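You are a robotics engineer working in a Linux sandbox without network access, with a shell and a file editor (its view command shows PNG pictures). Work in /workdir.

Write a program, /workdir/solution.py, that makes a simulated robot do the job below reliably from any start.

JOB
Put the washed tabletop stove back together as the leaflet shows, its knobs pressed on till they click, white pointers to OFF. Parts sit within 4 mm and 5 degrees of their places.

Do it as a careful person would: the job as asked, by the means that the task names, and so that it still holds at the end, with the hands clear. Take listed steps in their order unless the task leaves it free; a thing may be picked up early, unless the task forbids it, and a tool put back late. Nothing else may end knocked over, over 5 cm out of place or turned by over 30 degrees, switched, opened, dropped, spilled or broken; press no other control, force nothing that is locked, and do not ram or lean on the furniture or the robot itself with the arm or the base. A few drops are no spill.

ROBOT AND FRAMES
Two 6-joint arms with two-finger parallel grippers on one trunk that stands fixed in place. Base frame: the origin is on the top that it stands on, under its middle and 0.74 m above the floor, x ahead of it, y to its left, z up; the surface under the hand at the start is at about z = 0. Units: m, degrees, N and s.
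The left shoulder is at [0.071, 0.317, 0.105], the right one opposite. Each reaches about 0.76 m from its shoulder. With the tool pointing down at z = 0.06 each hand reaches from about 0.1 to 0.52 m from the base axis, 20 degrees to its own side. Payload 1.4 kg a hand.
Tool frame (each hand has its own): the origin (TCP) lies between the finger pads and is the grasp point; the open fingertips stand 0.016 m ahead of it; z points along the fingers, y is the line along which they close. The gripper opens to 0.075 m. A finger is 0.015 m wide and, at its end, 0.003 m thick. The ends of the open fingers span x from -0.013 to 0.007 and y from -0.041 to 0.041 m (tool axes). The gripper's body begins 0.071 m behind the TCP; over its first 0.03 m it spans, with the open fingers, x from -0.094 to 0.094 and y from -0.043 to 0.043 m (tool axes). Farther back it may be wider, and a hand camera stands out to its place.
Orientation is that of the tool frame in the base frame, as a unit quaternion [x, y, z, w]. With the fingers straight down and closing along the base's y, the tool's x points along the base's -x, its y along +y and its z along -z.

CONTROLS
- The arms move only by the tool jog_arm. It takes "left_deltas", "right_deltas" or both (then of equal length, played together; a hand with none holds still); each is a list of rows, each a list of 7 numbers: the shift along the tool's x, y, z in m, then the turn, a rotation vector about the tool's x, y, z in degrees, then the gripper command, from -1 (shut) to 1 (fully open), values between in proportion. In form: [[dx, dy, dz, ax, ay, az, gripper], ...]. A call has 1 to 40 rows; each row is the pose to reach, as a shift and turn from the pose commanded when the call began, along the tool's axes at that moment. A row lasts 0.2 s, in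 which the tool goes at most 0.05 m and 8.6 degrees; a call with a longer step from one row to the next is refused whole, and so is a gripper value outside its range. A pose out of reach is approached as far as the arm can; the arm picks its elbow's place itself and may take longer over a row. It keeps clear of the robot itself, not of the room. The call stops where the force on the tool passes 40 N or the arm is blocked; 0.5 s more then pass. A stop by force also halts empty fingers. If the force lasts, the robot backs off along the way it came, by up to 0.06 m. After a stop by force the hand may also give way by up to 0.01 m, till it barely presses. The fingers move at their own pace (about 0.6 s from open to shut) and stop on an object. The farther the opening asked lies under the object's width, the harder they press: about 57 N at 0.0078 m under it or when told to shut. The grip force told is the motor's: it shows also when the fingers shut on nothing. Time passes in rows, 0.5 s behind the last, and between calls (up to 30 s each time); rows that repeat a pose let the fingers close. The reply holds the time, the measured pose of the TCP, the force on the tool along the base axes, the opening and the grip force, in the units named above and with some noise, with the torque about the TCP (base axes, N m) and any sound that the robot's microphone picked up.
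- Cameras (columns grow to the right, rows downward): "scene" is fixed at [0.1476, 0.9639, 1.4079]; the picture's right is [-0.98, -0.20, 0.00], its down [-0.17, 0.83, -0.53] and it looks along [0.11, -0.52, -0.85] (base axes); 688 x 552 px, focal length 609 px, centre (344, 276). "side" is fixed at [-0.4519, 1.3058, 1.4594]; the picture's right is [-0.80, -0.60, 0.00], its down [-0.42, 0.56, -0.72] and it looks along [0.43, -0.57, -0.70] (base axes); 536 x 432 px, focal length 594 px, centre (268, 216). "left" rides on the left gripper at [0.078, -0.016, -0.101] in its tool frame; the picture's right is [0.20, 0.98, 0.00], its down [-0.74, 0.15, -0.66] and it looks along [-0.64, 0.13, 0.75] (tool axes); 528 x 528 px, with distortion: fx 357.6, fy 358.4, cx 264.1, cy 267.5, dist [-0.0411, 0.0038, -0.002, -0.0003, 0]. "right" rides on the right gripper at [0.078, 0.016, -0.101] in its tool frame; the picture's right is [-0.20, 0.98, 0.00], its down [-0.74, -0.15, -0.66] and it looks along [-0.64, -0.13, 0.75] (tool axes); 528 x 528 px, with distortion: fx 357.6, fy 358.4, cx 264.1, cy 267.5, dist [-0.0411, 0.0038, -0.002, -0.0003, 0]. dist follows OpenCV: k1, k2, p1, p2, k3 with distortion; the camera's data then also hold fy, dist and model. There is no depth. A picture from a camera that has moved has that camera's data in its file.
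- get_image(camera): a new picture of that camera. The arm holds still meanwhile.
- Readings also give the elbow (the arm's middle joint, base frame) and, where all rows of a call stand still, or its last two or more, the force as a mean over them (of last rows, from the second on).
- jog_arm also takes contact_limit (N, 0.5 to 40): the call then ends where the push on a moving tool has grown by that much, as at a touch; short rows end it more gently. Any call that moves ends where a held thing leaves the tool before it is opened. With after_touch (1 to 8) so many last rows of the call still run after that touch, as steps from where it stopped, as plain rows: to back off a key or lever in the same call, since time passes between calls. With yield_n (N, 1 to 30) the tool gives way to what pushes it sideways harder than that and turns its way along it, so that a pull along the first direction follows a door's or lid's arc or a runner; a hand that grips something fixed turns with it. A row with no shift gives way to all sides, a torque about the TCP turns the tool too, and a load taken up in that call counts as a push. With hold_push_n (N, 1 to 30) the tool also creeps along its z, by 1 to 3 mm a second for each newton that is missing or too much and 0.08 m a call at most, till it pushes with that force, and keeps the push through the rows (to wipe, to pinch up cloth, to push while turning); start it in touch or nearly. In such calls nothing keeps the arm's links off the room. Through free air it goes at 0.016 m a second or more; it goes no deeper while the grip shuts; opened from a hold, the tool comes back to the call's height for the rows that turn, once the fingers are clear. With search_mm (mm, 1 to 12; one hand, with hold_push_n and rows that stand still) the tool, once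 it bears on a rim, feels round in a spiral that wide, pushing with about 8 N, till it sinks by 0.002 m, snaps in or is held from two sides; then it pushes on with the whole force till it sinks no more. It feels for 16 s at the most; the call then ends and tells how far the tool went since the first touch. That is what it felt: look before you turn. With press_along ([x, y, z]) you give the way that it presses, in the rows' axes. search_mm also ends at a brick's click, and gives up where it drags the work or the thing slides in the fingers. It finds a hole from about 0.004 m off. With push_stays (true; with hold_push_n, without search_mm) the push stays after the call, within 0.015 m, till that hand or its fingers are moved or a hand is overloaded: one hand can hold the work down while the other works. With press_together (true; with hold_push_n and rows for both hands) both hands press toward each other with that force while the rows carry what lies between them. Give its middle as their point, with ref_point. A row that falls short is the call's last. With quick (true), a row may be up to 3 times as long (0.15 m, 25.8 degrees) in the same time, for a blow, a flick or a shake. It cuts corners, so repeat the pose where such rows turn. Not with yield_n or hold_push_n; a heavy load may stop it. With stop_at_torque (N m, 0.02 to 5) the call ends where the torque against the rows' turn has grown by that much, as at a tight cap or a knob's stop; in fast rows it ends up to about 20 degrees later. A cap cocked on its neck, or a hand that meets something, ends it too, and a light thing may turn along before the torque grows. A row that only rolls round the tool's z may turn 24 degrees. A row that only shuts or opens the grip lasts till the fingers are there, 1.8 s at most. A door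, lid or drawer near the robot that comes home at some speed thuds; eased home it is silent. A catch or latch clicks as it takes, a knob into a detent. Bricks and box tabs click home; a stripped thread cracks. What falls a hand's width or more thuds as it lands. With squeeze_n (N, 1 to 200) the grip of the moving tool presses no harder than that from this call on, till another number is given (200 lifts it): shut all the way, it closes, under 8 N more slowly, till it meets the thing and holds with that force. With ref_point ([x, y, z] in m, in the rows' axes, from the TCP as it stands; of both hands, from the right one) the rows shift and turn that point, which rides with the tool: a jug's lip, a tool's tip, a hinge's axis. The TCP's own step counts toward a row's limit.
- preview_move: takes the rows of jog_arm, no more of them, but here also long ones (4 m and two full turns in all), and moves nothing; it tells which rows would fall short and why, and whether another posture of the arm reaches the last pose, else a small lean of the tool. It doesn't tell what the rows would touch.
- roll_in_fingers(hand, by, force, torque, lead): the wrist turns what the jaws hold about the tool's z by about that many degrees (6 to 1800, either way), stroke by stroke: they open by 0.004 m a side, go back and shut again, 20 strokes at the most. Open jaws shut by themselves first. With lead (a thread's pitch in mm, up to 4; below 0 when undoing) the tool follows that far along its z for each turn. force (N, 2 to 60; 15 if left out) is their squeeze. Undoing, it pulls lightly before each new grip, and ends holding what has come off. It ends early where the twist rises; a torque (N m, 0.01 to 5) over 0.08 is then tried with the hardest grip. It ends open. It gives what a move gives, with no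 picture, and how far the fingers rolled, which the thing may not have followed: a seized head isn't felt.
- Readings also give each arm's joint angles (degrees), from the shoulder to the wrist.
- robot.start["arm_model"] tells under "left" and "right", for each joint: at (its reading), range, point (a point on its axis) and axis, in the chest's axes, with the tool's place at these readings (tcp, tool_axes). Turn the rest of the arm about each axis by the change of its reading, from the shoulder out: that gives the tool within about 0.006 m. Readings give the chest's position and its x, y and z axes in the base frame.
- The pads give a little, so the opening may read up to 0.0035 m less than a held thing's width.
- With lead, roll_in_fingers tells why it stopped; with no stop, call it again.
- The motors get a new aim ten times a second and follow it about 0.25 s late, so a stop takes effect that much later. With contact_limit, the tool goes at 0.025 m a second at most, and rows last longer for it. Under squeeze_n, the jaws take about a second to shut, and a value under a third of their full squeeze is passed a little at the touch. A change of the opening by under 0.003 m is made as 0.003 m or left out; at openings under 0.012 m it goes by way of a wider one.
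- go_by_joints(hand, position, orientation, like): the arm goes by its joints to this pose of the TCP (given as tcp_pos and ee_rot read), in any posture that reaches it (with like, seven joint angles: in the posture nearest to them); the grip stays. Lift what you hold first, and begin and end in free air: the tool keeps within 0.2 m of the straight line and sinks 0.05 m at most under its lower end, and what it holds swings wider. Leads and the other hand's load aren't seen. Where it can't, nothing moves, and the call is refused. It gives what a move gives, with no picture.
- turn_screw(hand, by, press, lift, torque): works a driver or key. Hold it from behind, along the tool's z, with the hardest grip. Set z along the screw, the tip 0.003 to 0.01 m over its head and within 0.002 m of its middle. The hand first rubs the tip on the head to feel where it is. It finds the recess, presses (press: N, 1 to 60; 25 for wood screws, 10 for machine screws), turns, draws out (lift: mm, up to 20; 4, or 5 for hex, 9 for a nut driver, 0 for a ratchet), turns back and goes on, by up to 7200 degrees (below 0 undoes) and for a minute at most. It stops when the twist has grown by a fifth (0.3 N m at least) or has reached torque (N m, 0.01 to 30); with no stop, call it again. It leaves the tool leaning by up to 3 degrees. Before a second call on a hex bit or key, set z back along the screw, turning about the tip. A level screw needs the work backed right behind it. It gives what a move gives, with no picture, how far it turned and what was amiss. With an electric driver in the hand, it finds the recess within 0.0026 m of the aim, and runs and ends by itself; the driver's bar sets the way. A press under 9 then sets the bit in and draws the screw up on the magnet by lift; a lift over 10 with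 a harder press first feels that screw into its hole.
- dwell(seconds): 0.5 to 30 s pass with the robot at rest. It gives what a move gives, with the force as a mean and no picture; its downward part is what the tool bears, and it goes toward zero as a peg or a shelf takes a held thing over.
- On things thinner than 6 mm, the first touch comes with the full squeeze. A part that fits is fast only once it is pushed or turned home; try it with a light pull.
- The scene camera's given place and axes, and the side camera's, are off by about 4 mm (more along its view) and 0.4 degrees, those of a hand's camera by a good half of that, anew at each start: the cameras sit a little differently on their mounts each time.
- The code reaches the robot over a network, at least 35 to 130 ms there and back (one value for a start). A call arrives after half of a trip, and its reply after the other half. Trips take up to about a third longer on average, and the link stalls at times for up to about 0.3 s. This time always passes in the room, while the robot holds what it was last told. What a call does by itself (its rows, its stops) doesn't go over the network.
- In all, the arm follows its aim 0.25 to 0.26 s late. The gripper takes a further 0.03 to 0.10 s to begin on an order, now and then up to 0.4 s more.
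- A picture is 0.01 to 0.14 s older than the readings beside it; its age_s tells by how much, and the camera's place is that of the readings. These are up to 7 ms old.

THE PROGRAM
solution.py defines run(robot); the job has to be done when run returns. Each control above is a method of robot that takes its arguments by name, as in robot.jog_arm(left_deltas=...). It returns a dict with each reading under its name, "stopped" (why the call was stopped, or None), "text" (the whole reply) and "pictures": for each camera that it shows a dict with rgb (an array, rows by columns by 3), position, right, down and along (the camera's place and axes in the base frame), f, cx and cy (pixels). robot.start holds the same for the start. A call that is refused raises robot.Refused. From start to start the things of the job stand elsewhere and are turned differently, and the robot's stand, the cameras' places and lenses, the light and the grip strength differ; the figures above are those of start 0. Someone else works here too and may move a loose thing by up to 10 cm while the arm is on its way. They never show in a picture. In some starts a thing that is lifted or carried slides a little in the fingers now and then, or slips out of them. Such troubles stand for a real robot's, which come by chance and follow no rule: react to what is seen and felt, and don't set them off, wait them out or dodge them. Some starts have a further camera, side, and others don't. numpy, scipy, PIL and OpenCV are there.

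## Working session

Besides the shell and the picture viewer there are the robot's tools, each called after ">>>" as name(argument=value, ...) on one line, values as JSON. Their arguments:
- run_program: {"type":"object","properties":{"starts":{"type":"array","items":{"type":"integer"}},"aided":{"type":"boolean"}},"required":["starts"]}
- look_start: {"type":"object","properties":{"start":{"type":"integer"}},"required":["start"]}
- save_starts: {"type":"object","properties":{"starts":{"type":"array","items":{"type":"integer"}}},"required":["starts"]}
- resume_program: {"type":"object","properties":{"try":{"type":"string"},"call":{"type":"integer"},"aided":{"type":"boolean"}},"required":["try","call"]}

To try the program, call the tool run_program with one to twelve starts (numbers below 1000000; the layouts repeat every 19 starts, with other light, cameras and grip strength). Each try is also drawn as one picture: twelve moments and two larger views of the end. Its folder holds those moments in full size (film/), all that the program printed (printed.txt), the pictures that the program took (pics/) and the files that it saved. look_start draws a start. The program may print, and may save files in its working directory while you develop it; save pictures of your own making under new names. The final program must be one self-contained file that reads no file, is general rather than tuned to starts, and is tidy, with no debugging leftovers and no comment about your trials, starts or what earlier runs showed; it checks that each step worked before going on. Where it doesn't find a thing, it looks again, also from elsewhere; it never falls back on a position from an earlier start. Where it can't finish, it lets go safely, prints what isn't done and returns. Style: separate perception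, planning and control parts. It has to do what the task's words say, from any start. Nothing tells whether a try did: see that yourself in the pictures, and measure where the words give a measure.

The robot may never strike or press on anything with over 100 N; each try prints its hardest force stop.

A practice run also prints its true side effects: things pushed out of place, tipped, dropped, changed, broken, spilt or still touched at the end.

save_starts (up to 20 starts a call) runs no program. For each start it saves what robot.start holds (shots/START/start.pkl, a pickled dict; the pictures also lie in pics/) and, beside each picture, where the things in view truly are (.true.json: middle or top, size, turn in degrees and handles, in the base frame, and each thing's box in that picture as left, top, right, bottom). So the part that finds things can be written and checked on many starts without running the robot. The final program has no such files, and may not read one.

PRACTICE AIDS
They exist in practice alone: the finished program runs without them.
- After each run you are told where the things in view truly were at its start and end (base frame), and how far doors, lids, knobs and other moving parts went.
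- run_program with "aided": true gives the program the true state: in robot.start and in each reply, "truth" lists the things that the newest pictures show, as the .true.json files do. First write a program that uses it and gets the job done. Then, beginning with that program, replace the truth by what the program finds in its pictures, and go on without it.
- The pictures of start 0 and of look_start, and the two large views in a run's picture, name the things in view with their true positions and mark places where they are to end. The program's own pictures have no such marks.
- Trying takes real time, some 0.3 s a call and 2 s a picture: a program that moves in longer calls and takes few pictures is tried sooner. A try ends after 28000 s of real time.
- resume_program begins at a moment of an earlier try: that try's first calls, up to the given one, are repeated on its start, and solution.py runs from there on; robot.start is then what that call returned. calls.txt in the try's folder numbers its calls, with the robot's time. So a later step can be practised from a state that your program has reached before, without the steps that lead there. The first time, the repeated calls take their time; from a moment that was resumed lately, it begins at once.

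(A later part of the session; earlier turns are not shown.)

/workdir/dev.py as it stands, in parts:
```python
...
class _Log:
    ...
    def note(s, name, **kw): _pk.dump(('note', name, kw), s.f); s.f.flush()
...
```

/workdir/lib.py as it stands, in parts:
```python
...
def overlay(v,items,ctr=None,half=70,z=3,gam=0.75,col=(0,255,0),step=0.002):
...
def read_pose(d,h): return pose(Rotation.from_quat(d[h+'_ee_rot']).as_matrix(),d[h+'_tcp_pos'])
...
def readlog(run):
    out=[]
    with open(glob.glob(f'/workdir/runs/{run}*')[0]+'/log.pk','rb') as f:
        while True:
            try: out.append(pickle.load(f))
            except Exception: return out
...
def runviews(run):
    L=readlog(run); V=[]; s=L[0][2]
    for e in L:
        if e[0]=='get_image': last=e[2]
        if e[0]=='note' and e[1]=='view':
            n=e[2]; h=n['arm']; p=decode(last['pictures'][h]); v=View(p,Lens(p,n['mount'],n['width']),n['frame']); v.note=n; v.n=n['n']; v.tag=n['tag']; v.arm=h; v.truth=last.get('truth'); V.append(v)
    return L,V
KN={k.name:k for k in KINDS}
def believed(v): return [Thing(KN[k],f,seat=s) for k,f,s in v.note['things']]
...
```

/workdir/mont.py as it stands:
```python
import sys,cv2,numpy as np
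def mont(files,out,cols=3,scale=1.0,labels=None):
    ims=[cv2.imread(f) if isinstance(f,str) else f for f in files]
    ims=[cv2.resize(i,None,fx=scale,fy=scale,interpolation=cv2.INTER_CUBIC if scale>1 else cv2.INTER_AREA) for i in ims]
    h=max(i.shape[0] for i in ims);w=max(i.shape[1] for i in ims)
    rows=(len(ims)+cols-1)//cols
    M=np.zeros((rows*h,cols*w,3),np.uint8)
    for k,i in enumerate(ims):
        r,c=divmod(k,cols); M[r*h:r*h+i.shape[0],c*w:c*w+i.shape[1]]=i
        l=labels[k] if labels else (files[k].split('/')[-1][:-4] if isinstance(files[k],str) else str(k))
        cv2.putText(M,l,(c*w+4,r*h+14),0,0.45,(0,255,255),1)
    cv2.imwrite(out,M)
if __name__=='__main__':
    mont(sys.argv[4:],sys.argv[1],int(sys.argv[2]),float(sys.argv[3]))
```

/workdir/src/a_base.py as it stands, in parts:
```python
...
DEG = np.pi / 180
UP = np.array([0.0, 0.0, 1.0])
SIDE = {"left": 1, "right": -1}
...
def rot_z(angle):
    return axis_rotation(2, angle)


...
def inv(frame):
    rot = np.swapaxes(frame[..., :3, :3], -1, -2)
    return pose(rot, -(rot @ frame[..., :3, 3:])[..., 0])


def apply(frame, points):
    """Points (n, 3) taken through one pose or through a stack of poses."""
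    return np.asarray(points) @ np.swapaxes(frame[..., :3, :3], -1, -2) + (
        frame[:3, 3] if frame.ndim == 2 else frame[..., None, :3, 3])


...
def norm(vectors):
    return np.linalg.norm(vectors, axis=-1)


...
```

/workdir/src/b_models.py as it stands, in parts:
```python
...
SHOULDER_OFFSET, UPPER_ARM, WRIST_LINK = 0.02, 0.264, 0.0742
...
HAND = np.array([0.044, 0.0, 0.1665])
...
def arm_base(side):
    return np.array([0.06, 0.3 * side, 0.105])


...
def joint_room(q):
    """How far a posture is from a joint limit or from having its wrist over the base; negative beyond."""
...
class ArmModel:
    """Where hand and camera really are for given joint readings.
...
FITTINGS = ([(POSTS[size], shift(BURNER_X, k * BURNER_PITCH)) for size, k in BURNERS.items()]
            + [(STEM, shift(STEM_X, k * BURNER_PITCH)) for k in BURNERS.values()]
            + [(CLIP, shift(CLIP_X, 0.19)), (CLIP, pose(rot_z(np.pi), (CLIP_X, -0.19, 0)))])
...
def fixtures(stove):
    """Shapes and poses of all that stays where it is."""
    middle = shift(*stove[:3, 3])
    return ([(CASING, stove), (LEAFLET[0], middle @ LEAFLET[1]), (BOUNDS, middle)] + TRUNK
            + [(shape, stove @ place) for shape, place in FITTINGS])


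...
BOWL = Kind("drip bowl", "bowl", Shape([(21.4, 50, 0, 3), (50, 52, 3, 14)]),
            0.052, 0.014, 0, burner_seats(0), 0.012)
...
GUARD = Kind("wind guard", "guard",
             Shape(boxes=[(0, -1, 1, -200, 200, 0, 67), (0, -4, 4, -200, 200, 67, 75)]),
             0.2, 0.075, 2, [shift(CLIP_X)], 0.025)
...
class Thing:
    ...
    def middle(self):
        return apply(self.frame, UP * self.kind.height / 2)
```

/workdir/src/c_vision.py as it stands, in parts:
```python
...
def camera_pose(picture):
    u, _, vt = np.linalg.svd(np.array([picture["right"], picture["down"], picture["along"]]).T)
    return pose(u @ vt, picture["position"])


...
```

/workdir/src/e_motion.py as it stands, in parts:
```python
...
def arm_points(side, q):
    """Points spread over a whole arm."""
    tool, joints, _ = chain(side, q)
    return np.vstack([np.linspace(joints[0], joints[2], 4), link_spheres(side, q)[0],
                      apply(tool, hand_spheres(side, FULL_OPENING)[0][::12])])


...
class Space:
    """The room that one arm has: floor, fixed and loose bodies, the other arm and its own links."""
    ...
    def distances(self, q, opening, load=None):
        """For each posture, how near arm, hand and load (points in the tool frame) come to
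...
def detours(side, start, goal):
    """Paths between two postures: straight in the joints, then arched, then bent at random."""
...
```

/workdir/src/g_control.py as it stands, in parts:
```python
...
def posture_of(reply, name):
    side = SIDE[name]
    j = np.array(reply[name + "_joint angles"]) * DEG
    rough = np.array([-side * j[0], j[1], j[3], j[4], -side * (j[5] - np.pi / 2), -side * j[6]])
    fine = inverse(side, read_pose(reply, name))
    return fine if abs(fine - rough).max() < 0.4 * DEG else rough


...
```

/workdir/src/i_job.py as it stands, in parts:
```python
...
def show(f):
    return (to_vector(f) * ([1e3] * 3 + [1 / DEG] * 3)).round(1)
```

View /workdir/v/a.png

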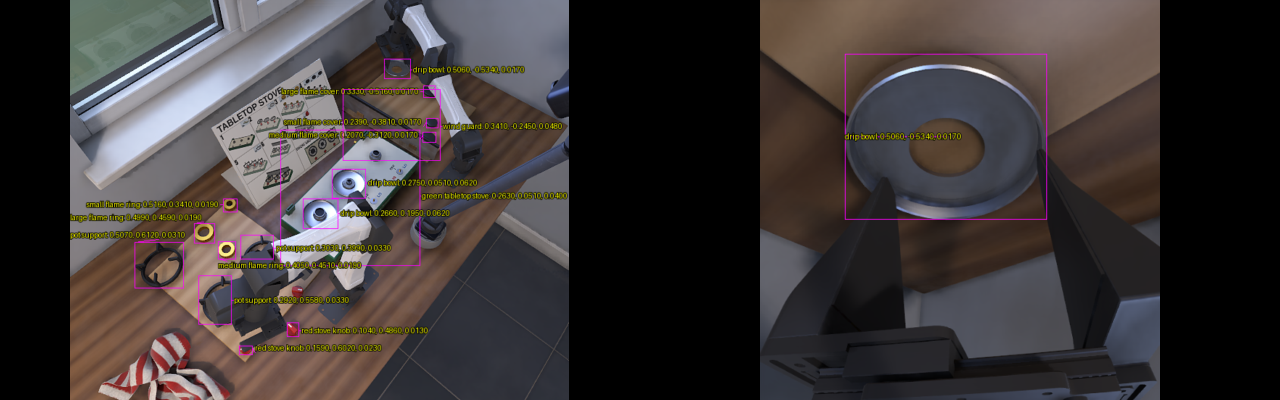

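```bash
cd /workdir; export OMP_NUM_THREADS=1; cat > t.py <<'E'
from lib import *
def stretch(side,T):
    sw=T[:3,3]-T[:3,:3]@HAND-arm_base(side); tu=np.arctan2(sw[1],sw[0]); r=rot_z(-tu)@T[:3,:3]; p=np.arctan2(r[0,2],r[2,2])
    return np.hypot(norm(sw[:2])-SHOULDER_OFFSET-WRIST_LINK*np.sin(p),sw[2]-WRIST_LINK*np.cos(p))
rows=[]
for run in sorted(glob.glob('runs/01[56]_*')):
    L=readlog(run[5:]); pitch={}
    for e in L:
        if e[0]=='get_image': img=e[2]
        if e[0] in('jog_arm','go_by_joints','start'): rd=e[2]
        if e[0]=='note' and e[1]=='view':
            vn=e[2]; h=vn['arm']; pitch.setdefault(h,[]).append(show(inv(read_pose(rd,h))@vn['tool']))
        if e[0]=='note' and e[1]=='track' and e[2]['tag']=='hover_over' and e[2]['score']>0.5:
            k=KN[e[2]['kind']]; m=apply(e[2]['frame'],UP*k.height/2); T=[np.array(t['centre']) for t in img['truth'] if k.name in t['name']]
            if not T or k is GUARD: continue
            d=min((m-t for t in T),key=norm); q=posture_of(rd,h)
            if norm(d)<0.06: rows.append((stretch(SIDE[h],vn['tool'])*1e3,stretch(SIDE[h],read_pose(rd,h))*1e3,q[2]/DEG,d*1e3,run[-2:],h,k.name))
    print(run,{h[0]:np.median(p,0) for h,p in pitch.items()})
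rows.sort(key=lambda r:-r[0])
for r in rows[:28]: print('%.0f %.0f q3 %.0f'%r[:3],r[3].round(),*r[4:])
print(np.array([r[3] for r in rows[28:]]).std(0))
E
python3 t.py
```

```text
runs/015_start28 {'l': array([ 1.7, -3.2,  2.2,  2.6,  2.4, -2.3]), 'r': array([ 2.15, -1.7 ,  0.8 ,  0.1 ,  1.5 ,  0.8 ])}
runs/015_start57 {'l': array([ 0.9, -0.8,  0.9,  0.5,  1.9, -1.2]), 'r': array([ 4.45, -4.15,  1.9 ,  2.25,  3.65,  0.8 ])}
runs/016_start58 {'l': array([-3.35, -0.25, -2.  ,  1.2 , -1.8 , -1.6 ]), 'r': array([3. , 1.6, 1.3, 0.1, 1.4, 1.2])}
runs/016_start60 {'l': array([-1.3, -3. , -1.1,  0.8, -1.9,  0.6]), 'r': array([ 6.2,  2.4,  3.1,  0.4,  2.1, -2.3])}
runs/016_start61 {'l': array([-5.35, -0.55, -1.7 ,  1.9 , -3.5 ,  1.6 ]), 'r': array([-3.6,  1.1, -1.5, -1.1, -2.2,  0.8])}
runs/016_start62 {'l': array([2.8, 3. , 1.1, 0.5, 2.1, 1.1]), 'r': array([ 7.95, -0.8 ,  3.8 ,  0.45,  3.7 ,  1.85])}
runs/016_start63 {'l': array([-8.2,  2.6, -0.9,  0.5, -4.8, -0.1]), 'r': array([-3.15,  1.55, -1.7 ,  1.85, -1.9 ,  4.2 ])}
runs/016_start67 {'l': array([-3.6 ,  1.85, -1.8 , -1.3 , -2.4 ,  4.5 ]), 'r': array([-0.4 , -0.5 , -0.8 ,  1.6 ,  0.35,  2.2 ])}
runs/016_start68 {'l': array([3.8 , 0.55, 2.45, 0.4 , 3.8 , 0.9 ]), 'r': array([ 2.5, -0.9,  1.3,  0.3,  1.5,  2.3])}
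runs/016_start69 {'l': array([ 1.1 ,  0.75, -0.1 , -1.4 ,  1.1 ,  0.9 ]), 'r': array([-2.75,  2.85, -1.25, -1.25, -1.2 ,  0.9 ])}
runs/016_start70 {'l': array([ 3.8 , -2.5 ,  1.9 ,  0.  ,  2.75, -1.  ]), 'r': array([ 2.2,  0.1, -0.3,  1.5,  1.1,  1.5])}
runs/016_start71 {'l': array([-0.1 , -4.65,  1.6 ,  0.35,  0.9 , -6.45]), 'r': array([-2.9 , -0.95,  0.55,  0.  , -1.6 ,  2.95])}
runs/016_start72 {'l': array([ 4.75, -4.9 ,  2.7 ,  0.5 ,  2.3 , -1.2 ]), 'r': array([-0.5, -0.2, -1.1, -1. , -0.5, -2.1])}
runs/016_start74 {'l': array([ 3.6 ,  4.8 ,  1.4 , -1.25,  1.3 ,  2.6 ]), 'r': array([16.5,  2.2,  7. , -3.2,  9.2, -1.8])}
526 494 q3 47 [ 9.  1. -0.] 74 right drip bowl
519 511 q3 29 [ 2. -0. -0.] 57 left pot support
514 502 q3 41 [ 0. -1.  1.] 62 right drip bowl
514 505 q3 38 [-1. -2.  0.] 62 right drip bowl
511 499 q3 44 [ 0. -4. -0.] 57 right drip bowl
509 503 q3 39 [ 3.  2. -1.] 68 right drip bowl
509 504 q3 39 [ 0. -1. -1.] 60 right drip bowl
507 499 q3 44 [ 1. -1. -0.] 57 left small flame ring
506 511 q3 30 [6. 1. 0.] 67 left pot support
506 492 q3 49 [ 1.  1. -0.] 68 left small flame ring
505 500 q3 43 [ 1. -1. -1.] 58 right drip bowl
501 489 q3 51 [-0. -1. -0.] 62 right drip bowl
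501 488 q3 52 [ 1. -1.  0.] 68 left large flame ring
501 496 q3 46 [ 1.  2. -0.] 69 left pot support
500 500 q3 42 [ 2.  2. -2.] 72 right drip bowl
500 492 q3 49 [-3. -3. -7.] 28 left pot support
496 501 q3 41 [3. 2. 1.] 67 left large flame ring
495 501 q3 42 [3. 3. 0.] 67 left small flame ring
495 492 q3 49 [ 2. -0.  0.] 67 right drip bowl
494 483 q3 55 [ 2. -1. -0.] 68 left pot support
493 504 q3 39 [ 8. -2. -2.] 63 left small flame ring
492 485 q3 54 [ 1.  0. -2.] 28 left pot support
490 490 q3 51 [ 1. -1. -2.] 72 right drip bowl
489 493 q3 49 [5. 2. 1.] 61 right drip bowl
487 479 q3 57 [ 1. -0. -0.] 57 left large flame ring
486 478 q3 58 [ 1. -1.  2.] 62 left medium flame ring
486 481 q3 57 [ 1. -2. -1.] 57 left drip bowl
484 478 q3 58 [ 1.  1. -1.] 68 right drip bowl
[1.92 1.6  1.31]
```

```bash
cd /workdir; export OMP_NUM_THREADS=1; cat > t.py <<'E'
from lib import *
L,V=runviews('016_start74'); ims=[]
for v in V:
    if v.n in (105,154,166,180):
        S=v.note['stove']; tr=[e[2] for e in L if e[0]=='note' and e[1]=='track' and e[2]['n']==v.n][0]
        print(v.n,tr['frame'][:3,3]*1e3,[(t['centre'],t['tilt']) for t in v.truth if 'bowl' in t['name'] and t['centre'][2]>0.09],S[:3,3]*1e3)
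        ims.append(overlay(v,[(BOWL.shape,tr['frame'])]+[(s,S@p,(0,0,255)) for s,p in FITTINGS],z=1.0))
print([(v.n,v.arm,v.tag) for v in V if v.n<50])
mont(ims,'v/a.png',4)
E
python3 t.py
```

```text
105 [277.11  46.83  98.74] [([0.277, 0.044, 0.106], 2)] [257.44  51.95  56.  ]
154 [279.39 -96.06  95.52] [([0.28, -0.097, 0.102], 1)] [257.44  51.95  56.  ]
166 [282.72 -96.85  96.32] [([0.283, -0.099, 0.103], 1)] [257.44  51.95  56.  ]
180 [281.88 -95.52  96.67] [([0.282, -0.098, 0.103], 0)] [257.44  51.95  56.  ]
[(6, 'left', 'calibrate'), (8, 'left', 'calibrate'), (10, 'left', 'calibrate'), (12, 'left', 'calibrate'), (14, 'left', 'calibrate'), (16, 'left', 'calibrate'), (18, 'left', 'calibrate'), (20, 'left', 'calibrate'), (23, 'right', 'calibrate'), (25, 'right', 'calibrate'), (27, 'right', 'calibrate'), (29, 'right', 'calibrate'), (31, 'right', 'calibrate'), (33, 'right', 'calibrate'), (35, 'right', 'calibrate'), (37, 'right', 'calibrate'), (39, 'right', 'calibrate'), (41, 'right', 'sweep'), (43, 'right', 'sweep'), (45, 'right', 'sweep'), (47, 'right', 'sweep'), (49, 'right', 'sweep')]
```

View /workdir/v/a.png

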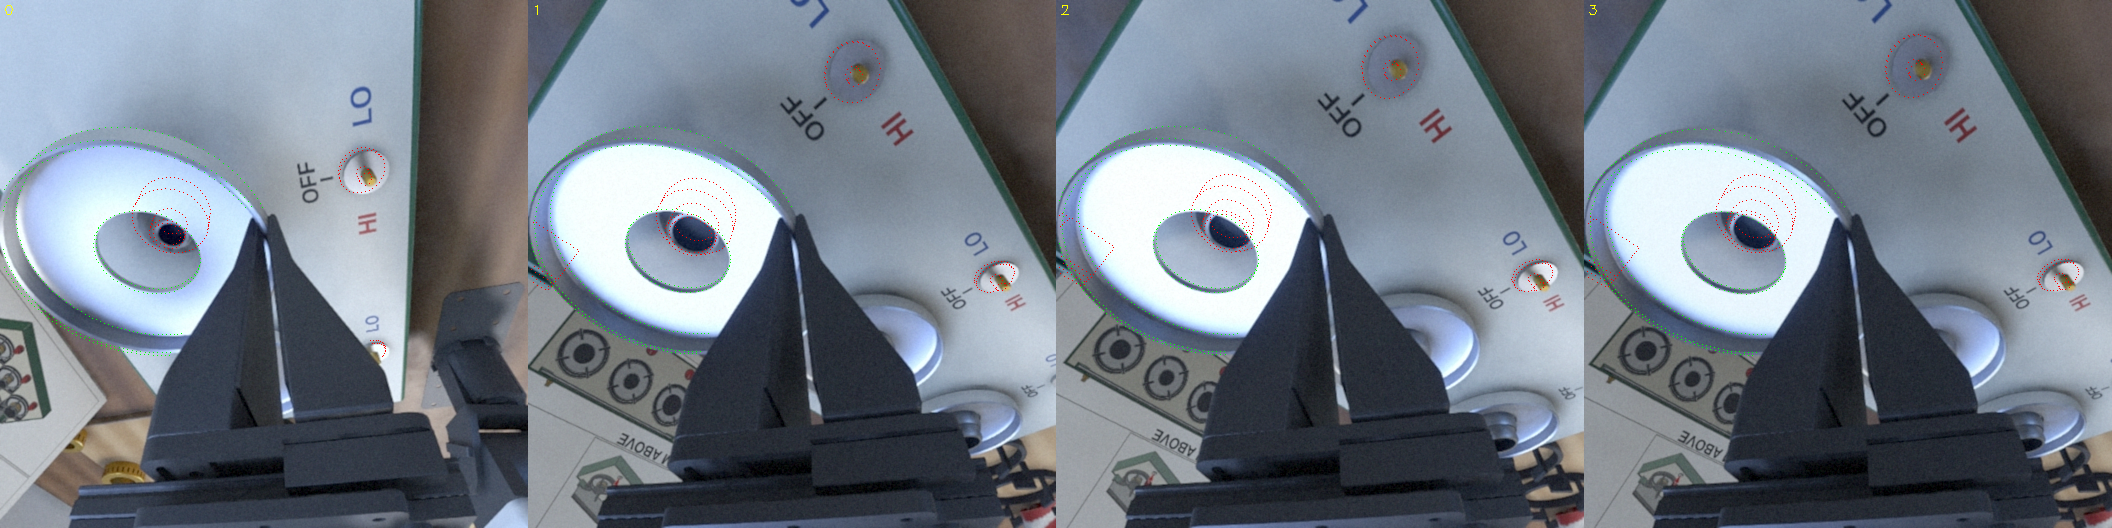

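```bash
cd /workdir; export OMP_NUM_THREADS=1; cat > t.py <<'E'
from lib import *
L,V=runviews('016_start74'); s=L[0][2]
mounts={h:inv(read_pose(s,h))@camera_pose(s['pictures'][h]) for h in SIDE}
for n in (208,214):
    v=[v for v in V if v.n==n][0]; B=believed(v); S=v.note['stove']; print([(t.kind.name[:9],(t.middle*1e3).round().tolist()) for t in B if t.middle[1]<0])
    runs=[e[2] for e in L if e[0]=='note' and e[1]=='run']; a=[r for r in runs if r['n']==n-1][0]['q']; b=[r for r in runs if r['n']==n+1][0]['last']; lq=[r for r in runs if r['arm']=='left'][-1]['q']
    m=ArmModel(-1,mounts['right']); err=ArmModel.USUAL.copy(); err[0]=0.03; err[8]=-8*DEG; 
    print(a/DEG,b/DEG,lq/DEG)
    for e in (ArmModel.USUAL,err):
      sp=Space(ArmModel(-1,mounts['right'],e),fixtures(S)+[(t.kind.shape,t.frame) for t in B],arm_points(1,lq),0.06)
      for k,p in zip(range(3),detours(-1,a,b)):
        g,l=sp.distances(p,0.075); print(k,'room %.1f'%(joint_room(p).min()/DEG),(g[::3]*1e3).round(),(l[::6]*1e3).round())
E
python3 t.py
```

```text
[('large fla', [332.0, -512.0, 13.0]), ('small fla', [236.0, -382.0, 15.0]), ('medium fl', [212.0, -311.0, 18.0]), ('wind guar', [340.0, -240.0, 48.0])]
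[-91.08 -27.97 130.4   54.16   0.87  57.34] [ 72.49 -11.83 118.27  75.4  -13.84  54.76] [74.68 -7.47 93.46 77.67 -0.45 -0.4 ]
0 room 12.6 [40. 40. 40. 40. 40. 40.  7. 40. 40. 38. 18.] [ 78.  80.  84.  92.  99. 103.]
1 room 11.6 [40. 40. 40. 40. 40. 40. 23. 40. 40. 40. 19.] [ 78.  86.  98. 108. 111. 105.]
2 room 7.6 [40. 40. 40. 40. 40. 40. 30. 40. 19. 13. 10.] [ 78.  84.  94. 110. 117. 106.]
0 room 12.6 [40. 40. 40. 40. 40. 40.  6. 34. 34. 29. 24.] [89. 88. 89. 90. 92. 94.]
1 room 11.6 [40. 40. 40. 40. 40. 40. 22. 40. 40. 35. 26.] [ 89.  94. 103. 106. 105.  96.]
2 room 7.6 [40. 40. 40. 40. 40. 40. 39. 40. 17. 15. 15.] [ 89.  94. 102. 108. 107.  96.]
[('large fla', [332.0, -512.0, 13.0]), ('small fla', [236.0, -382.0, 15.0]), ('medium fl', [212.0, -311.0, 18.0]), ('wind guar', [340.0, -240.0, 48.0]), ('drip bowl', [507.0, -528.0, 13.0])]
[-28.23  49.09  30.41  67.4    3.09   0.22] [ 30.27  -4.31 112.82  81.63   1.44   6.46] [74.68 -7.47 93.46 77.67 -0.45 -0.4 ]
0 room 6.4 [ 8.  6.  7. 13. 35. 40. 34. 38. 33. 28. 25.] [131. 132. 132. 125. 112. 103.]
1 room 4.0 [ 8. 11. 19. 37. 40. 40. 40. 40. 40. 37. 28.] [131. 150. 171. 158. 130. 105.]
2 room 2.0 [ 8. 12. 19. 29. 40. 40. 40. 40. 30. 33. 27.] [131. 150. 174. 153. 117. 104.]
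0 room 6.4 [-30. -32. -33. -29. -10.  32.  30.  -3.  22.  15.  10.] [151. 149. 142. 125. 104.  92.]
1 room 4.0 [-30. -28. -21.  -5.  22.  40.  34.  33.  40.  23.  13.] [151. 168. 181. 158. 122.  94.]
2 room 2.0 [-30. -26. -19.  -9.   0.  40.  16.  40.  24.  16.  11.] [151. 170. 189. 151. 105.  92.]
```

```bash
cd /workdir; ls; wc -l src/*; cat build.sh dev.py tail4.py ed.py
```

```text
__pycache__
build.sh
cal1.pkl
cal1.py
cal2.py
cal3.py
cal4.pkl
cal4.py
cal5.pkl
cal5.py
cal_004_start0.pkl
cal_004_start11.pkl
det.py
det2.py
dev.py
dims.py
ed.py
exp.py
extra_knobs.pkl
kin.py
lib.py
m0.py
m1.py
m2.pkl
m2.py
m3.py
meas.py
mont.py
o1.txt
o2.txt
pics
plan.py
runs
shots
solution.py
src
start0
t.py
tail1.py
tail2.py
tail3.py
tail4.py
v
vis.py
   185 src/a_base.py
   238 src/b_models.py
   402 src/c_vision.py
   306 src/d_parts.py
   163 src/e_motion.py
   188 src/f_grasps.py
   141 src/g_control.py
   245 src/h_task.py
   315 src/i_job.py
  2183 total
#!/bin/bash
# build.sh [tail files]: solution.py from src, with optional dev tails
cd /workdir; cat src/[a-z]_*.py "$@" > solution.py; python3 -m py_compile solution.py && wc -l solution.py


# ---------------------------------------------------------------- dev logging
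import pickle as _pk, time as _tm, sys as _sys, traceback as _tb
class _Log:
    def __init__(s, r):
        s.r = r; s.start = r.start; s.Refused = r.Refused; s.f = open('log.pk', 'wb'); s.n = 0; s.truth = r.start.get('truth'); s.put('start', {}, r.start); s.clock = 0
    def put(s, name, kw, rep):
        d = dict(rep); d['pictures'] = {k: {**p, 'rgb': cv2.imencode('.png', p['rgb'])[1]} for k, p in rep.get('pictures', {}).items()}
        _pk.dump((name, kw, d), s.f); s.f.flush()
    def note(s, name, **kw): _pk.dump(('note', name, kw), s.f); s.f.flush()
    def __getattr__(s, name):
        def call(**kw):
            try: rep = getattr(s.r, name)(**kw)
            except s.r.Refused as e: print('REFUSED', name, str(e)[:200]); _pk.dump(('refused', kw, str(e)), s.f); raise
            s.n += 1; s.put(name, kw, rep); s.truth = rep.get('truth', s.truth); s.clock = rep.get('clock', s.clock)
            if rep.get('stopped'): print('  STOP', s.n, rep['stopped'])
            return rep
        return call
def _instrument(robot,job):
    w=job.shop; g=globals(); pic=w.picture; trk=g['track']; reh=Arm.rehearse; run_=Arm.run
    def picture(arm,*a,**k):
        v=pic(arm,*a,**k); v.n=robot.n; robot.note('view',frame=v.frame,arm=arm.name,width=arm.width,mount=w.model(arm).mount,tool=w.tool(arm),stove=w.stove,n=robot.n,tag=_sys._getframe(1).f_code.co_name,things=[(t.kind.name,t.frame,t.seat) for t in w.things]); return v
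    def track(view,kind,frame,*a,**k):
        r=trk(view,kind,frame,*a,**k); robot.note('track',n=view.n,kind=kind.name,prior=frame,frame=r.frame,score=r.score,tag=_sys._getframe(1).f_code.co_name); return r
    def run(s,rows,**k):
        r=run_(s,rows,**k); robot.note('run',n=robot.n,arm=s.name,last=np.array(rows)[-1],q=s.q,tag=_sys._getframe(1).f_code.co_name); return r
    def rehearse(s,path,gate,tol,*a):
        robot.note('rehearse',n=robot.n,arm=s.name,path=path,gate=gate,tol=tol); return reh(s,path,gate,tol,*a)
    w.picture=picture; g['track']=track; Arm.rehearse=rehearse; Arm.run=run
def run(robot):
    robot=_Log(robot); t0=_tm.process_time(); job=Assembly(robot); w=job.shop; np.set_printoptions(precision=1,suppress=True,linewidth=150)
    out=open('dev.txt','w'); real=print
    def pr(*a):
        real('%3d'%robot.n,*a,file=out,flush=True)
        if not str(a[0]).startswith(' '): real(robot.n,*a)
    globals()['print']=pr
    _instrument(robot,job)
    try:
        job.prepare(); print(' lacking',[k.name for k in w.lacking(KINDS)],len(w.things))
        job.build()
    except Exception: print(_tb.format_exc(limit=-2))
    print('cpu',round(_tm.process_time()-t0),'clock',robot.clock)
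def sub(f,a,b,n=1):
    f=[x for x in __import__('glob').glob('/workdir/src/%s_*.py'%f)][0] if len(f)==1 else f
    s=open(f).read(); assert s.count(a)>=1,(f,a); open(f,'w').write(s.replace(a,b) if n==0 else s.replace(a,b,n))
def cut(f,a,b,new):
    f=[x for x in __import__('glob').glob('/workdir/src/%s_*.py'%f)][0] if len(f)==1 else f
    s=open(f).read(); i=s.index(a); j=s.index(b,i+1) if b else len(s); open(f,'w').write(s[:i]+new+s[j:])
```

```bash
cd /workdir; cat src/a_base.py src/b_models.py
```

```text
"""Reassemble the tabletop stove with two arms.

Sections: geometry, models, perception, planning, control, task.
Lengths are in metres, angles in radians, poses are 4x4 matrices.
"""
import dataclasses
import functools

import cv2
import numpy as np
from scipy.spatial.transform import Rotation

cv2.setNumThreads(1)

# ======================================================================
# Geometry
# ======================================================================
MM = 0.001
DEG = np.pi / 180
UP = np.array([0.0, 0.0, 1.0])
SIDE = {"left": 1, "right": -1}


def axis_rotation(axis, angle):
    """Rotation matrices about a coordinate axis; angle may be an array."""
    angle = np.asarray(angle, float)
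    i, j = (axis + 1) % 3, (axis + 2) % 3
    rot = np.zeros(angle.shape + (3, 3))
    rot[..., axis, axis] = 1
    rot[..., i, i] = rot[..., j, j] = np.cos(angle)
    rot[..., j, i] = np.sin(angle)
    rot[..., i, j] = -rot[..., j, i]
    return rot


def rot_x(angle):
    return axis_rotation(0, angle)


def rot_y(angle):
    return axis_rotation(1, angle)


def rot_z(angle):
    return axis_rotation(2, angle)


def pose(rot=np.eye(3), pos=(0, 0, 0)):
    rot, pos = np.asarray(rot, float), np.asarray(pos, float)
    out = np.zeros(np.broadcast_shapes(rot.shape[:-2], pos.shape[:-1]) + (4, 4))
    out[..., :3, :3], out[..., :3, 3], out[..., 3, 3] = rot, pos, 1
    return out


def shift(x=0.0, y=0.0, z=0.0):
    return pose(pos=(x, y, z))


def inv(frame):
    rot = np.swapaxes(frame[..., :3, :3], -1, -2)
    return pose(rot, -(rot @ frame[..., :3, 3:])[..., 0])


def apply(frame, points):
    """Points (n, 3) taken through one pose or through a stack of poses."""
    return np.asarray(points) @ np.swapaxes(frame[..., :3, :3], -1, -2) + (
        frame[:3, 3] if frame.ndim == 2 else frame[..., None, :3, 3])


def from_vector(vector):
    """Pose from a shift and a rotation vector."""
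    vector = np.array(vector, float)
    return pose(Rotation.from_rotvec(vector[..., 3:]).as_matrix(), vector[..., :3])


def to_vector(frame):
    turn = Rotation.from_matrix(frame[..., :3, :3]).as_rotvec()
    return np.concatenate([frame[..., :3, 3], turn], -1)


def norm(vectors):
    return np.linalg.norm(vectors, axis=-1)


def unit(vectors):
    return vectors / np.maximum(norm(vectors)[..., None], 1e-12)


def wrap(angle, period=2 * np.pi):
    return (angle + period / 2) % period - period / 2


def yaw_of(frame):
    return np.arctan2(frame[1, 0] - frame[0, 1], frame[0, 0] + frame[1, 1])


def tilt_of(frame):
    return np.arccos(np.clip(frame[2, 2], -1, 1))


def tool_rotation(yaw, lean):
    """Fingers down, leaning forward by lean towards the compass direction yaw."""
    return rot_z(yaw) @ rot_y(-np.asarray(lean)) @ np.diag([-1.0, 1.0, -1.0])


class Shape:
    """A union of upright tubes (r_in, r_out, z0, z1) and boxes (yaw, x0, x1, y0, y1, z0, z1)."""

    def __init__(self, tubes=(), boxes=()):
        self.tubes = np.array(tubes, float).reshape(-1, 4) * MM
        boxes = np.array(boxes, float).reshape(-1, 7)
        self.turns = rot_z(boxes[:, 0] * DEG)
        self.low, self.high = boxes[:, 1::2] * MM, boxes[:, 2::2] * MM
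        reach = [np.hypot(r, max(abs(a), abs(b))) for _, r, a, b in self.tubes]
        self.reach = max(reach + list(norm(np.maximum(abs(self.low), abs(self.high)))))

    def distance(self, points):
        """Signed distance of the points from the surface."""
        best = np.full(points.shape[:-1], np.inf)
        radial = np.hypot(points[..., 0], points[..., 1])
        for r_in, r_out, z0, z1 in self.tubes:
            a = np.maximum(radial - r_out, r_in - radial) if r_in else radial - r_out
            b = np.maximum(points[..., 2] - z1, z0 - points[..., 2])
            outer = np.hypot(np.maximum(a, 0), np.maximum(b, 0))
            best = np.minimum(best, outer + np.minimum(np.maximum(a, b), 0))
        for turn, low, high in zip(self.turns, self.low, self.high):
            gap = abs(points @ turn - (low + high) / 2) - (high - low) / 2
            best = np.minimum(best, norm(np.maximum(gap, 0)) + np.minimum(gap.max(-1), 0))
        return best

    def hit(self, eye, rays):
        """For rays eye + t * ray, the first t inside the shape (inf where they miss)."""
        rays = np.where(abs(rays) < 1e-9, 1e-9, rays)
        best = np.full(len(rays), np.inf)
        a = rays[:, 0] ** 2 + rays[:, 1] ** 2
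        mid = -(rays[:, :2] @ eye[:2]) / a
        near = mid ** 2 - eye[:2] @ eye[:2] / a
        for r_in, r_out, z0, z1 in self.tubes:
            t0, t1 = (z0 - eye[2]) / rays[:, 2], (z1 - eye[2]) / rays[:, 2]
            outer = np.sqrt(np.maximum(near + r_out ** 2 / a, 0))
            inner = np.sqrt(np.maximum(near + r_in ** 2 / a, 0))
            enter = np.maximum(np.minimum(t0, t1), mid - outer)
            enter = np.where(abs(enter - mid) < inner, mid + inner, enter)
            leave = np.minimum(np.maximum(t0, t1), mid + outer)
            best = np.where((enter < leave) & (leave > 0), np.minimum(best, enter), best)
        for turn, low, high in zip(self.turns, self.low, self.high):
            origin, along = eye @ turn, rays @ turn + 1e-12
            t0, t1 = (low - origin) / along, (high - origin) / along
            enter, leave = np.minimum(t0, t1).max(1), np.maximum(t0, t1).min(1)
            best = np.where((enter < leave) & (leave > 0), np.minimum(best, enter), best)
        return best

    def edges(self, eye, step, like=None):
        """Points and tangents on all edges, and on the tubes' outlines as seen from eye."""
        like = like or self
        points, tangents = [], []

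        def add_line(a, b, length):
            count = max(1, int(length / step))
            points.append(a + np.outer((np.arange(count) + 0.5) / count, b - a))
            tangents.append(np.tile(unit(b - a), (count, 1)))

        for (r_in, r_out, z0, z1), size in zip(self.tubes, like.tubes):
            for radius, nominal in ((r_in, size[0]), (r_out, size[1])):
                if nominal > 0:
                    angle = np.linspace(0, 2 * np.pi, int(2 * np.pi * nominal / step), False)
                    c, s = np.cos(angle), np.sin(angle)
                    for z in (z0, z1) if size[3] - size[2] > 2.5 * MM else (z1,):
                        points.append(np.stack([radius * c, radius * s, 0 * c + z], 1))
                        tangents.append(np.stack([-s, c, 0 * c], 1))
            spread = np.arccos(min(1.0, r_out / max(norm(eye[:2]), 1e-6)))
            for angle in np.arctan2(eye[1], eye[0]) + np.array([-spread, spread]):
                foot = np.array([r_out * np.cos(angle), r_out * np.sin(angle), z0])
                add_line(foot, foot + UP * (z1 - z0), size[3] - size[2])
        for turn, low, high, size in zip(self.turns, self.low, self.high, like.high - like.low):
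            for axis in np.nonzero(size > step)[0]:
                for corner in range(4):
                    a = low.copy()
                    for bit in (0, 1):
                        if corner >> bit & 1:
                            a[(axis + 1 + bit) % 3] = high[(axis + 1 + bit) % 3]
                    b = a.copy()
                    b[axis] = high[axis]
                    add_line(turn @ a, turn @ b, size[axis])
        return np.vstack(points), np.vstack(tangents)


# ======================================================================
# Models: the arms, the stove and its parts
# ======================================================================
JOINT_LOW = np.array([-148, -88, 18, -88, -88, -118]) * DEG
JOINT_HIGH = np.array([148, 118, 175, 88, 88, 118]) * DEG
SHOULDER_OFFSET, UPPER_ARM, WRIST_LINK = 0.02, 0.264, 0.0742
FOREARM = np.array([-0.0604, 0.0, 0.2449])
HAND = np.array([0.044, 0.0, 0.1665])
FULL_OPENING = 0.075
# A finger from its tip backwards: tool z, x of its back edge, thickness.
FINGER = np.array([[16, -5, 2], [8, -11, 3.5], [0, -17, 5], [-10, -28, 6.5], [-20, -40, 11],
                   [-30, -57, 15], [-40, -80, 19], [-55, -98, 24], [-71, -98, 24]]) * MM
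FINGER_FRONT = 6 * MM
FINGERTIPS = np.array([[5.7, 39.6, 16], [5.7, -39.6, 16]]) * MM


def arm_base(side):
    return np.array([0.06, 0.3 * side, 0.105])


def chain(side, q):
    """Tool pose, and a point on and the direction of each joint axis."""
    q = np.moveaxis(np.asarray(q, float), -1, 0)
    turret = rot_z(q[0])
    upper = turret @ rot_y(q[1])
    fore = upper @ rot_y(q[2])
    wrist = fore @ rot_y(q[3])
    hand = wrist @ rot_x(q[4]) @ rot_z(q[5])
    shoulder = arm_base(side) + turret[..., 0] * SHOULDER_OFFSET
    elbow = shoulder + upper[..., 2] * UPPER_ARM
    pitch = elbow + fore @ FOREARM
    swivel = pitch + wrist[..., 2] * WRIST_LINK
    points = [0 * shoulder + arm_base(side), shoulder, elbow, pitch, swivel, swivel]
    axes = [turret[..., 2]] + [turret[..., 1]] * 3 + [wrist[..., 0], hand[..., 2]]
    return pose(hand, swivel + hand @ HAND), np.stack(points, -2), np.stack(axes, -2)


def forward(side, q):
    return chain(side, q)[0]


def inverse(side, tool):
    """Joint angles for tool poses; NaN where a pose is out of reach."""
    swivel = tool[..., :3, 3] - tool[..., :3, :3] @ HAND - arm_base(side)
    turret = np.arctan2(swivel[..., 1], swivel[..., 0])
    rest = rot_z(-turret) @ tool[..., :3, :3]
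    pitch = np.arctan2(rest[..., 0, 2], rest[..., 2, 2]) % (2 * np.pi)
    out = norm(swivel[..., :2]) - SHOULDER_OFFSET - WRIST_LINK * np.sin(pitch)
    up = swivel[..., 2] - WRIST_LINK * np.cos(pitch)
    fore = norm(FOREARM)
    cosine = (out ** 2 + up ** 2 - UPPER_ARM ** 2 - fore ** 2) / (2 * UPPER_ARM * fore)
    bend = np.arccos(np.where(abs(cosine) <= 1, cosine, np.nan))
    shoulder = np.arctan2(out, up) - np.arctan2(fore * np.sin(bend), UPPER_ARM + fore * cosine)
    elbow = bend + np.arctan2(-FOREARM[0], FOREARM[2])
    return np.stack([turret, shoulder, elbow, pitch - shoulder - elbow,
                     np.arcsin(np.clip(-rest[..., 1, 2], -1, 1)),
                     np.arctan2(rest[..., 1, 0], rest[..., 1, 1])], -1)


def joint_room(q):
    """How far a posture is from a joint limit or from having its wrist over the base; negative beyond."""
    upper, fore, wrist = np.moveaxis(np.cumsum(q[..., 1:4], -1), -1, 0)
    out = (SHOULDER_OFFSET + UPPER_ARM * np.sin(upper) + FOREARM[0] * np.cos(fore)
           + FOREARM[2] * np.sin(fore) + WRIST_LINK * np.sin(wrist))
    room = np.minimum(q - JOINT_LOW, JOINT_HIGH - q).min(-1)
    return np.nan_to_num(np.minimum(room, (out - 0.06) / 0.3), nan=-1.0)


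def gravity_torque(side, q):
    tool, points, axes = chain(side, q)
    masses = [(1, 1.3, (points[..., 1, :] + points[..., 2, :]) / 2),
              (2, 1.0, (points[..., 2, :] + points[..., 3, :]) / 2),
              (3, 0.4, points[..., 4, :]),
              (5, 0.7, points[..., 4, :] + tool[..., :3, :3] @ [0.01, 0, 0.06])]
    return sum((np.cross(centre[..., None, :] - points, -9.81 * mass * UP) * axes).sum(-1)
               * (np.arange(6) <= link) for link, mass, centre in masses)


class ArmModel:
    """Where hand and camera really are for given joint readings.

    Its errors: base shift and tilt (5), joint zeros (6), joint flex per N m (6), camera mount (6).
    """
    USUAL = np.r_[0.012, 0, -0.002, 0, -0.8 * DEG, np.array([0, 0, -0.4, 2.5, 0.8, 1]) * DEG,
                  np.array([0, 0.06, 0.19, 0.53, 1.8, 3.8]) * DEG, np.zeros(6)]
    SPREAD = np.r_[0.012, 0.005, 0.005, 0.3 * DEG, 0.7 * DEG,
                   np.array([0.8, 0.6, 0.8, 2.5, 2, 2.5]) * DEG,
                   np.array([0.01, 0.04, 0.08, 0.3, 0.8, 1.5]) * DEG, 0.002, 0.002, 0.0035, [0.2 * DEG] * 3]

    def __init__(self, side, mount, errors=USUAL):
        self.side, self.nominal_mount, self.errors = side, mount, np.array(errors)
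        foot = shift(*arm_base(side))
        self.base = foot @ from_vector(np.r_[errors[:5], 0]) @ inv(foot)
        self.mount = mount @ from_vector(errors[17:])

    def bend(self, q):
        return self.errors[5:11] + self.errors[11:17] * gravity_torque(self.side, q)

    def tool(self, q):
        return self.base @ forward(self.side, q + self.bend(q))

    def joints(self, tool):
        q = inverse(self.side, inv(self.base) @ tool)
        return q - self.bend(q - self.errors[5:11])

    def camera(self, q, read_camera):
        mount = inv(forward(self.side, q)) @ read_camera
        return self.tool(q) @ mount @ inv(self.nominal_mount) @ self.mount


def finger_points(opening, sign, across=2):
    """Points on the inner and outer face of one finger."""
    return np.array([[x, sign * (opening / 2 + y), z] for z, back, thickness in FINGER
                     for x in np.linspace(back, FINGER_FRONT, across) for y in (0, thickness)])


# The stove's frame: middle of its top plate, x to the back, z up.
PLATE_HEIGHT, PLATE_DEPTH, PLATE_WIDTH = 0.056, 0.2012, 0.452
BURNER_PITCH, BURNER_X, STEM_X, CLIP_X = 0.1456, 0.018, -0.0783, 0.0936
BURNERS = {"large": 1, "small": 0, "medium": -1}
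POSTS = {size: Shape([(0, 18.5, 0, 12), (bore, bore + 1.75, 12, 22)])
         for size, bore in (("large", 13.95), ("small", 6.35), ("medium", 9.7))}
STEM = Shape([(0, 11, 0, 2.9), (0, 2.9, 2.9, 10.6)])
CLIP = Shape(boxes=[(0, -5.8, -2.1, -14.3, 11.5, 0, 24.8), (0, 2.1, 5.8, -14.3, 11.5, 0, 24.8),
                    (0, -5.8, 5.8, 11.5, 15.4, 0, 24.8)])
CASING = Shape(boxes=[(0, -105, 105, -230, 230, -56, 0)])
FITTINGS = ([(POSTS[size], shift(BURNER_X, k * BURNER_PITCH)) for size, k in BURNERS.items()]
            + [(STEM, shift(STEM_X, k * BURNER_PITCH)) for k in BURNERS.values()]
            + [(CLIP, shift(CLIP_X, 0.19)), (CLIP, pose(rot_z(np.pi), (CLIP_X, -0.19, 0)))])


def oval(centre, width, height):
    angle = np.linspace(0, 2 * np.pi, 25)
    return np.c_[centre + width * np.cos(angle), height * np.sin(angle)]


# The words round each stem: their place beside it, and their strokes in mm as one reads them.
WORDS = {
    "HI": ((0.0, 0.0312), [[(-5.45, -4.85), (-5.45, 4.85)], [(0.97, -4.85), (0.97, 4.85)],
                           [(-5.45, 0), (0.97, 0)], [(5.45, -4.85), (5.45, 4.85)]]),
    "LO": ((0.0, -0.0311), [[(-7.3, -4.85), (-7.3, 4), (-1.45, 4)], oval(3.7, 3.7, 4.1)]),
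    "OFF": ((0.0279, 0.0002), [oval(-7.3, 3.3, 3.6), [(-0.97, 4.35), (-0.97, -3.5), (4.2, -3.5)],
                               [(-0.97, 0.2), (3.9, 0.2)], [(6.4, 0.2), (11.35, 0.2)],
                               [(6.4, 4.35), (6.4, -3.5), (11.65, -3.5)]]),
}
LETTERING = [(word, np.array([STEM_X + x, k * BURNER_PITCH + y, 0.0]))
             for k in (-1, 0, 1) for word, ((x, y), _) in WORDS.items()]

# The leaflet leans back somewhere behind the stove; the camera pole stands between the arms' feet.
LEAFLET = (Shape(boxes=[(0, 0, 200, -206, 206, -20, 350)]), pose(rot_y(20 * DEG), (0.135, 0, -PLATE_HEIGHT)))
TRUNK = [(Shape([(0, 55, 0, 900)]), np.eye(4))] + [
    (Shape([(0, 40, -105, 0)], [(0, -37, 37, -100, 100, -105, -88)]), shift(*arm_base(side))) for side in (1, -1)]
# The arms keep to the table round the stove: beyond it are walls and the window sill.
BOUNDS = Shape(boxes=[(0, -900, 900, -1000, -745, -100, 900), (0, -900, 900, 850, 1000, -100, 900),
                      (0, 375, 900, -900, 900, -100, 900)])
BOARD_HEIGHT = 0.01


def fixtures(stove):
    """Shapes and poses of all that stays where it is."""
    middle = shift(*stove[:3, 3])
    return ([(CASING, stove), (LEAFLET[0], middle @ LEAFLET[1]), (BOUNDS, middle)] + TRUNK
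            + [(shape, stove @ place) for shape, place in FITTINGS])


@dataclasses.dataclass(eq=False)
class Kind:
    """A sort of part. Its frame has the origin in the middle of its underside, z up."""
    name: str
    family: str
    shape: Shape
    radius: float
    height: float
    turns: int      # it looks the same so many times in a full turn; 0 for round parts
    seats: list     # its places in the stove's frame
    lead: float     # how far above its seat it first meets what guides it
    guide: tuple = None     # the shape that it goes onto, and that shape's pose from the seat

    @property
    def stops_on_seats(self):
        """Whether it is too large for the free parts of the plate, so that it must wait on another seat."""
        return self.family in ("bowl", "support")

    @property
    def face(self):
        """Points on the top of its first tube."""
        r_in, r_out, _, top = self.shape.tubes[0]
        radius = (r_in + r_out) / 2 if r_in else 0.75 * r_out
        return rot_z(np.arange(16) * np.pi / 8) @ [radius, 0, top]


def burner_seats(z, x=BURNER_X, sizes=BURNERS):
    return [shift(x, BURNERS[size] * BURNER_PITCH, z) for size in sizes]


BOWL = Kind("drip bowl", "bowl", Shape([(21.4, 50, 0, 3), (50, 52, 3, 14)]),
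            0.052, 0.014, 0, burner_seats(0), 0.012)
RINGS = [Kind(size + " flame ring", "ring", Shape([(bore, radius, 0, 17)]),
              radius * MM, 0.017, 0, burner_seats(0.012, sizes=[size]), 0.010, (POSTS[size], shift(z=-0.012)))
         for size, bore, radius in (("large", 17.5, 28.6), ("small", 10, 19.15), ("medium", 13.45, 23.6))]
COVERS = [Kind(size + " flame cover", "cover", Shape([(0, radius, 6, 13.1), (0, spigot, 0, 6)]),
               radius * MM, 0.014, 0, burner_seats(0.023, sizes=[size]), 0.006, (ring.shape, shift(z=-0.011)))
          for ring, size, spigot, radius in zip(RINGS, BURNERS, (16, 8.3, 12), (30, 20.5, 25))]
SUPPORT = Kind("pot support", "support",
               Shape([(53.5, 59.9, 0, 11.6)], [(yaw, *box) for yaw in (45, 135, 225, 315) for box in (
                   (55, 62, -2.6, 2.6, 11.6, 34.2), (34.5, 62, -2.6, 2.6, 34.2, 44.5))]),
               0.063, 0.045, 4, burner_seats(0), 0.014)
GUARD = Kind("wind guard", "guard",
             Shape(boxes=[(0, -1, 1, -200, 200, 0, 67), (0, -4, 4, -200, 200, 67, 75)]),
             0.2, 0.075, 2, [shift(CLIP_X)], 0.025)
POINTER = (0, 1.9, 13.8, -1.7, 1.7, 25, 25.5)
KNOB = Kind("knob", "knob", Shape([(0, 16.1, 0, 8.9)], [(0, -14.6, 14.6, -5.4, 5.4, 8.9, 25), POINTER]),
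            0.016, 0.026, 1, burner_seats(0.003, STEM_X), 0.0095, (STEM, shift(z=-0.003)))
HOME = 0.003    # a part that stops higher than this over its seat has caught on something
STEPS = [[BOWL], RINGS, COVERS, [SUPPORT], [GUARD], [KNOB]]
KINDS = [kind for step in STEPS for kind in step]


@functools.lru_cache(None)
def outline(kind):
    return kind.shape.edges(np.array([1.0, 0, 0]), min(0.012, kind.radius / 2))[0]


@dataclasses.dataclass(eq=False)
class Thing:
    """A part that has been seen."""
    kind: Kind
    frame: np.ndarray
    score: float = 0.0
    range: float = 0.0      # from how far it was seen
    seat: int = None        # which of its kind's seats it has been put on
    doubtful: bool = False  # it may no longer be where it was seen

    @property
    def middle(self):
        return apply(self.frame, UP * self.kind.height / 2)
```

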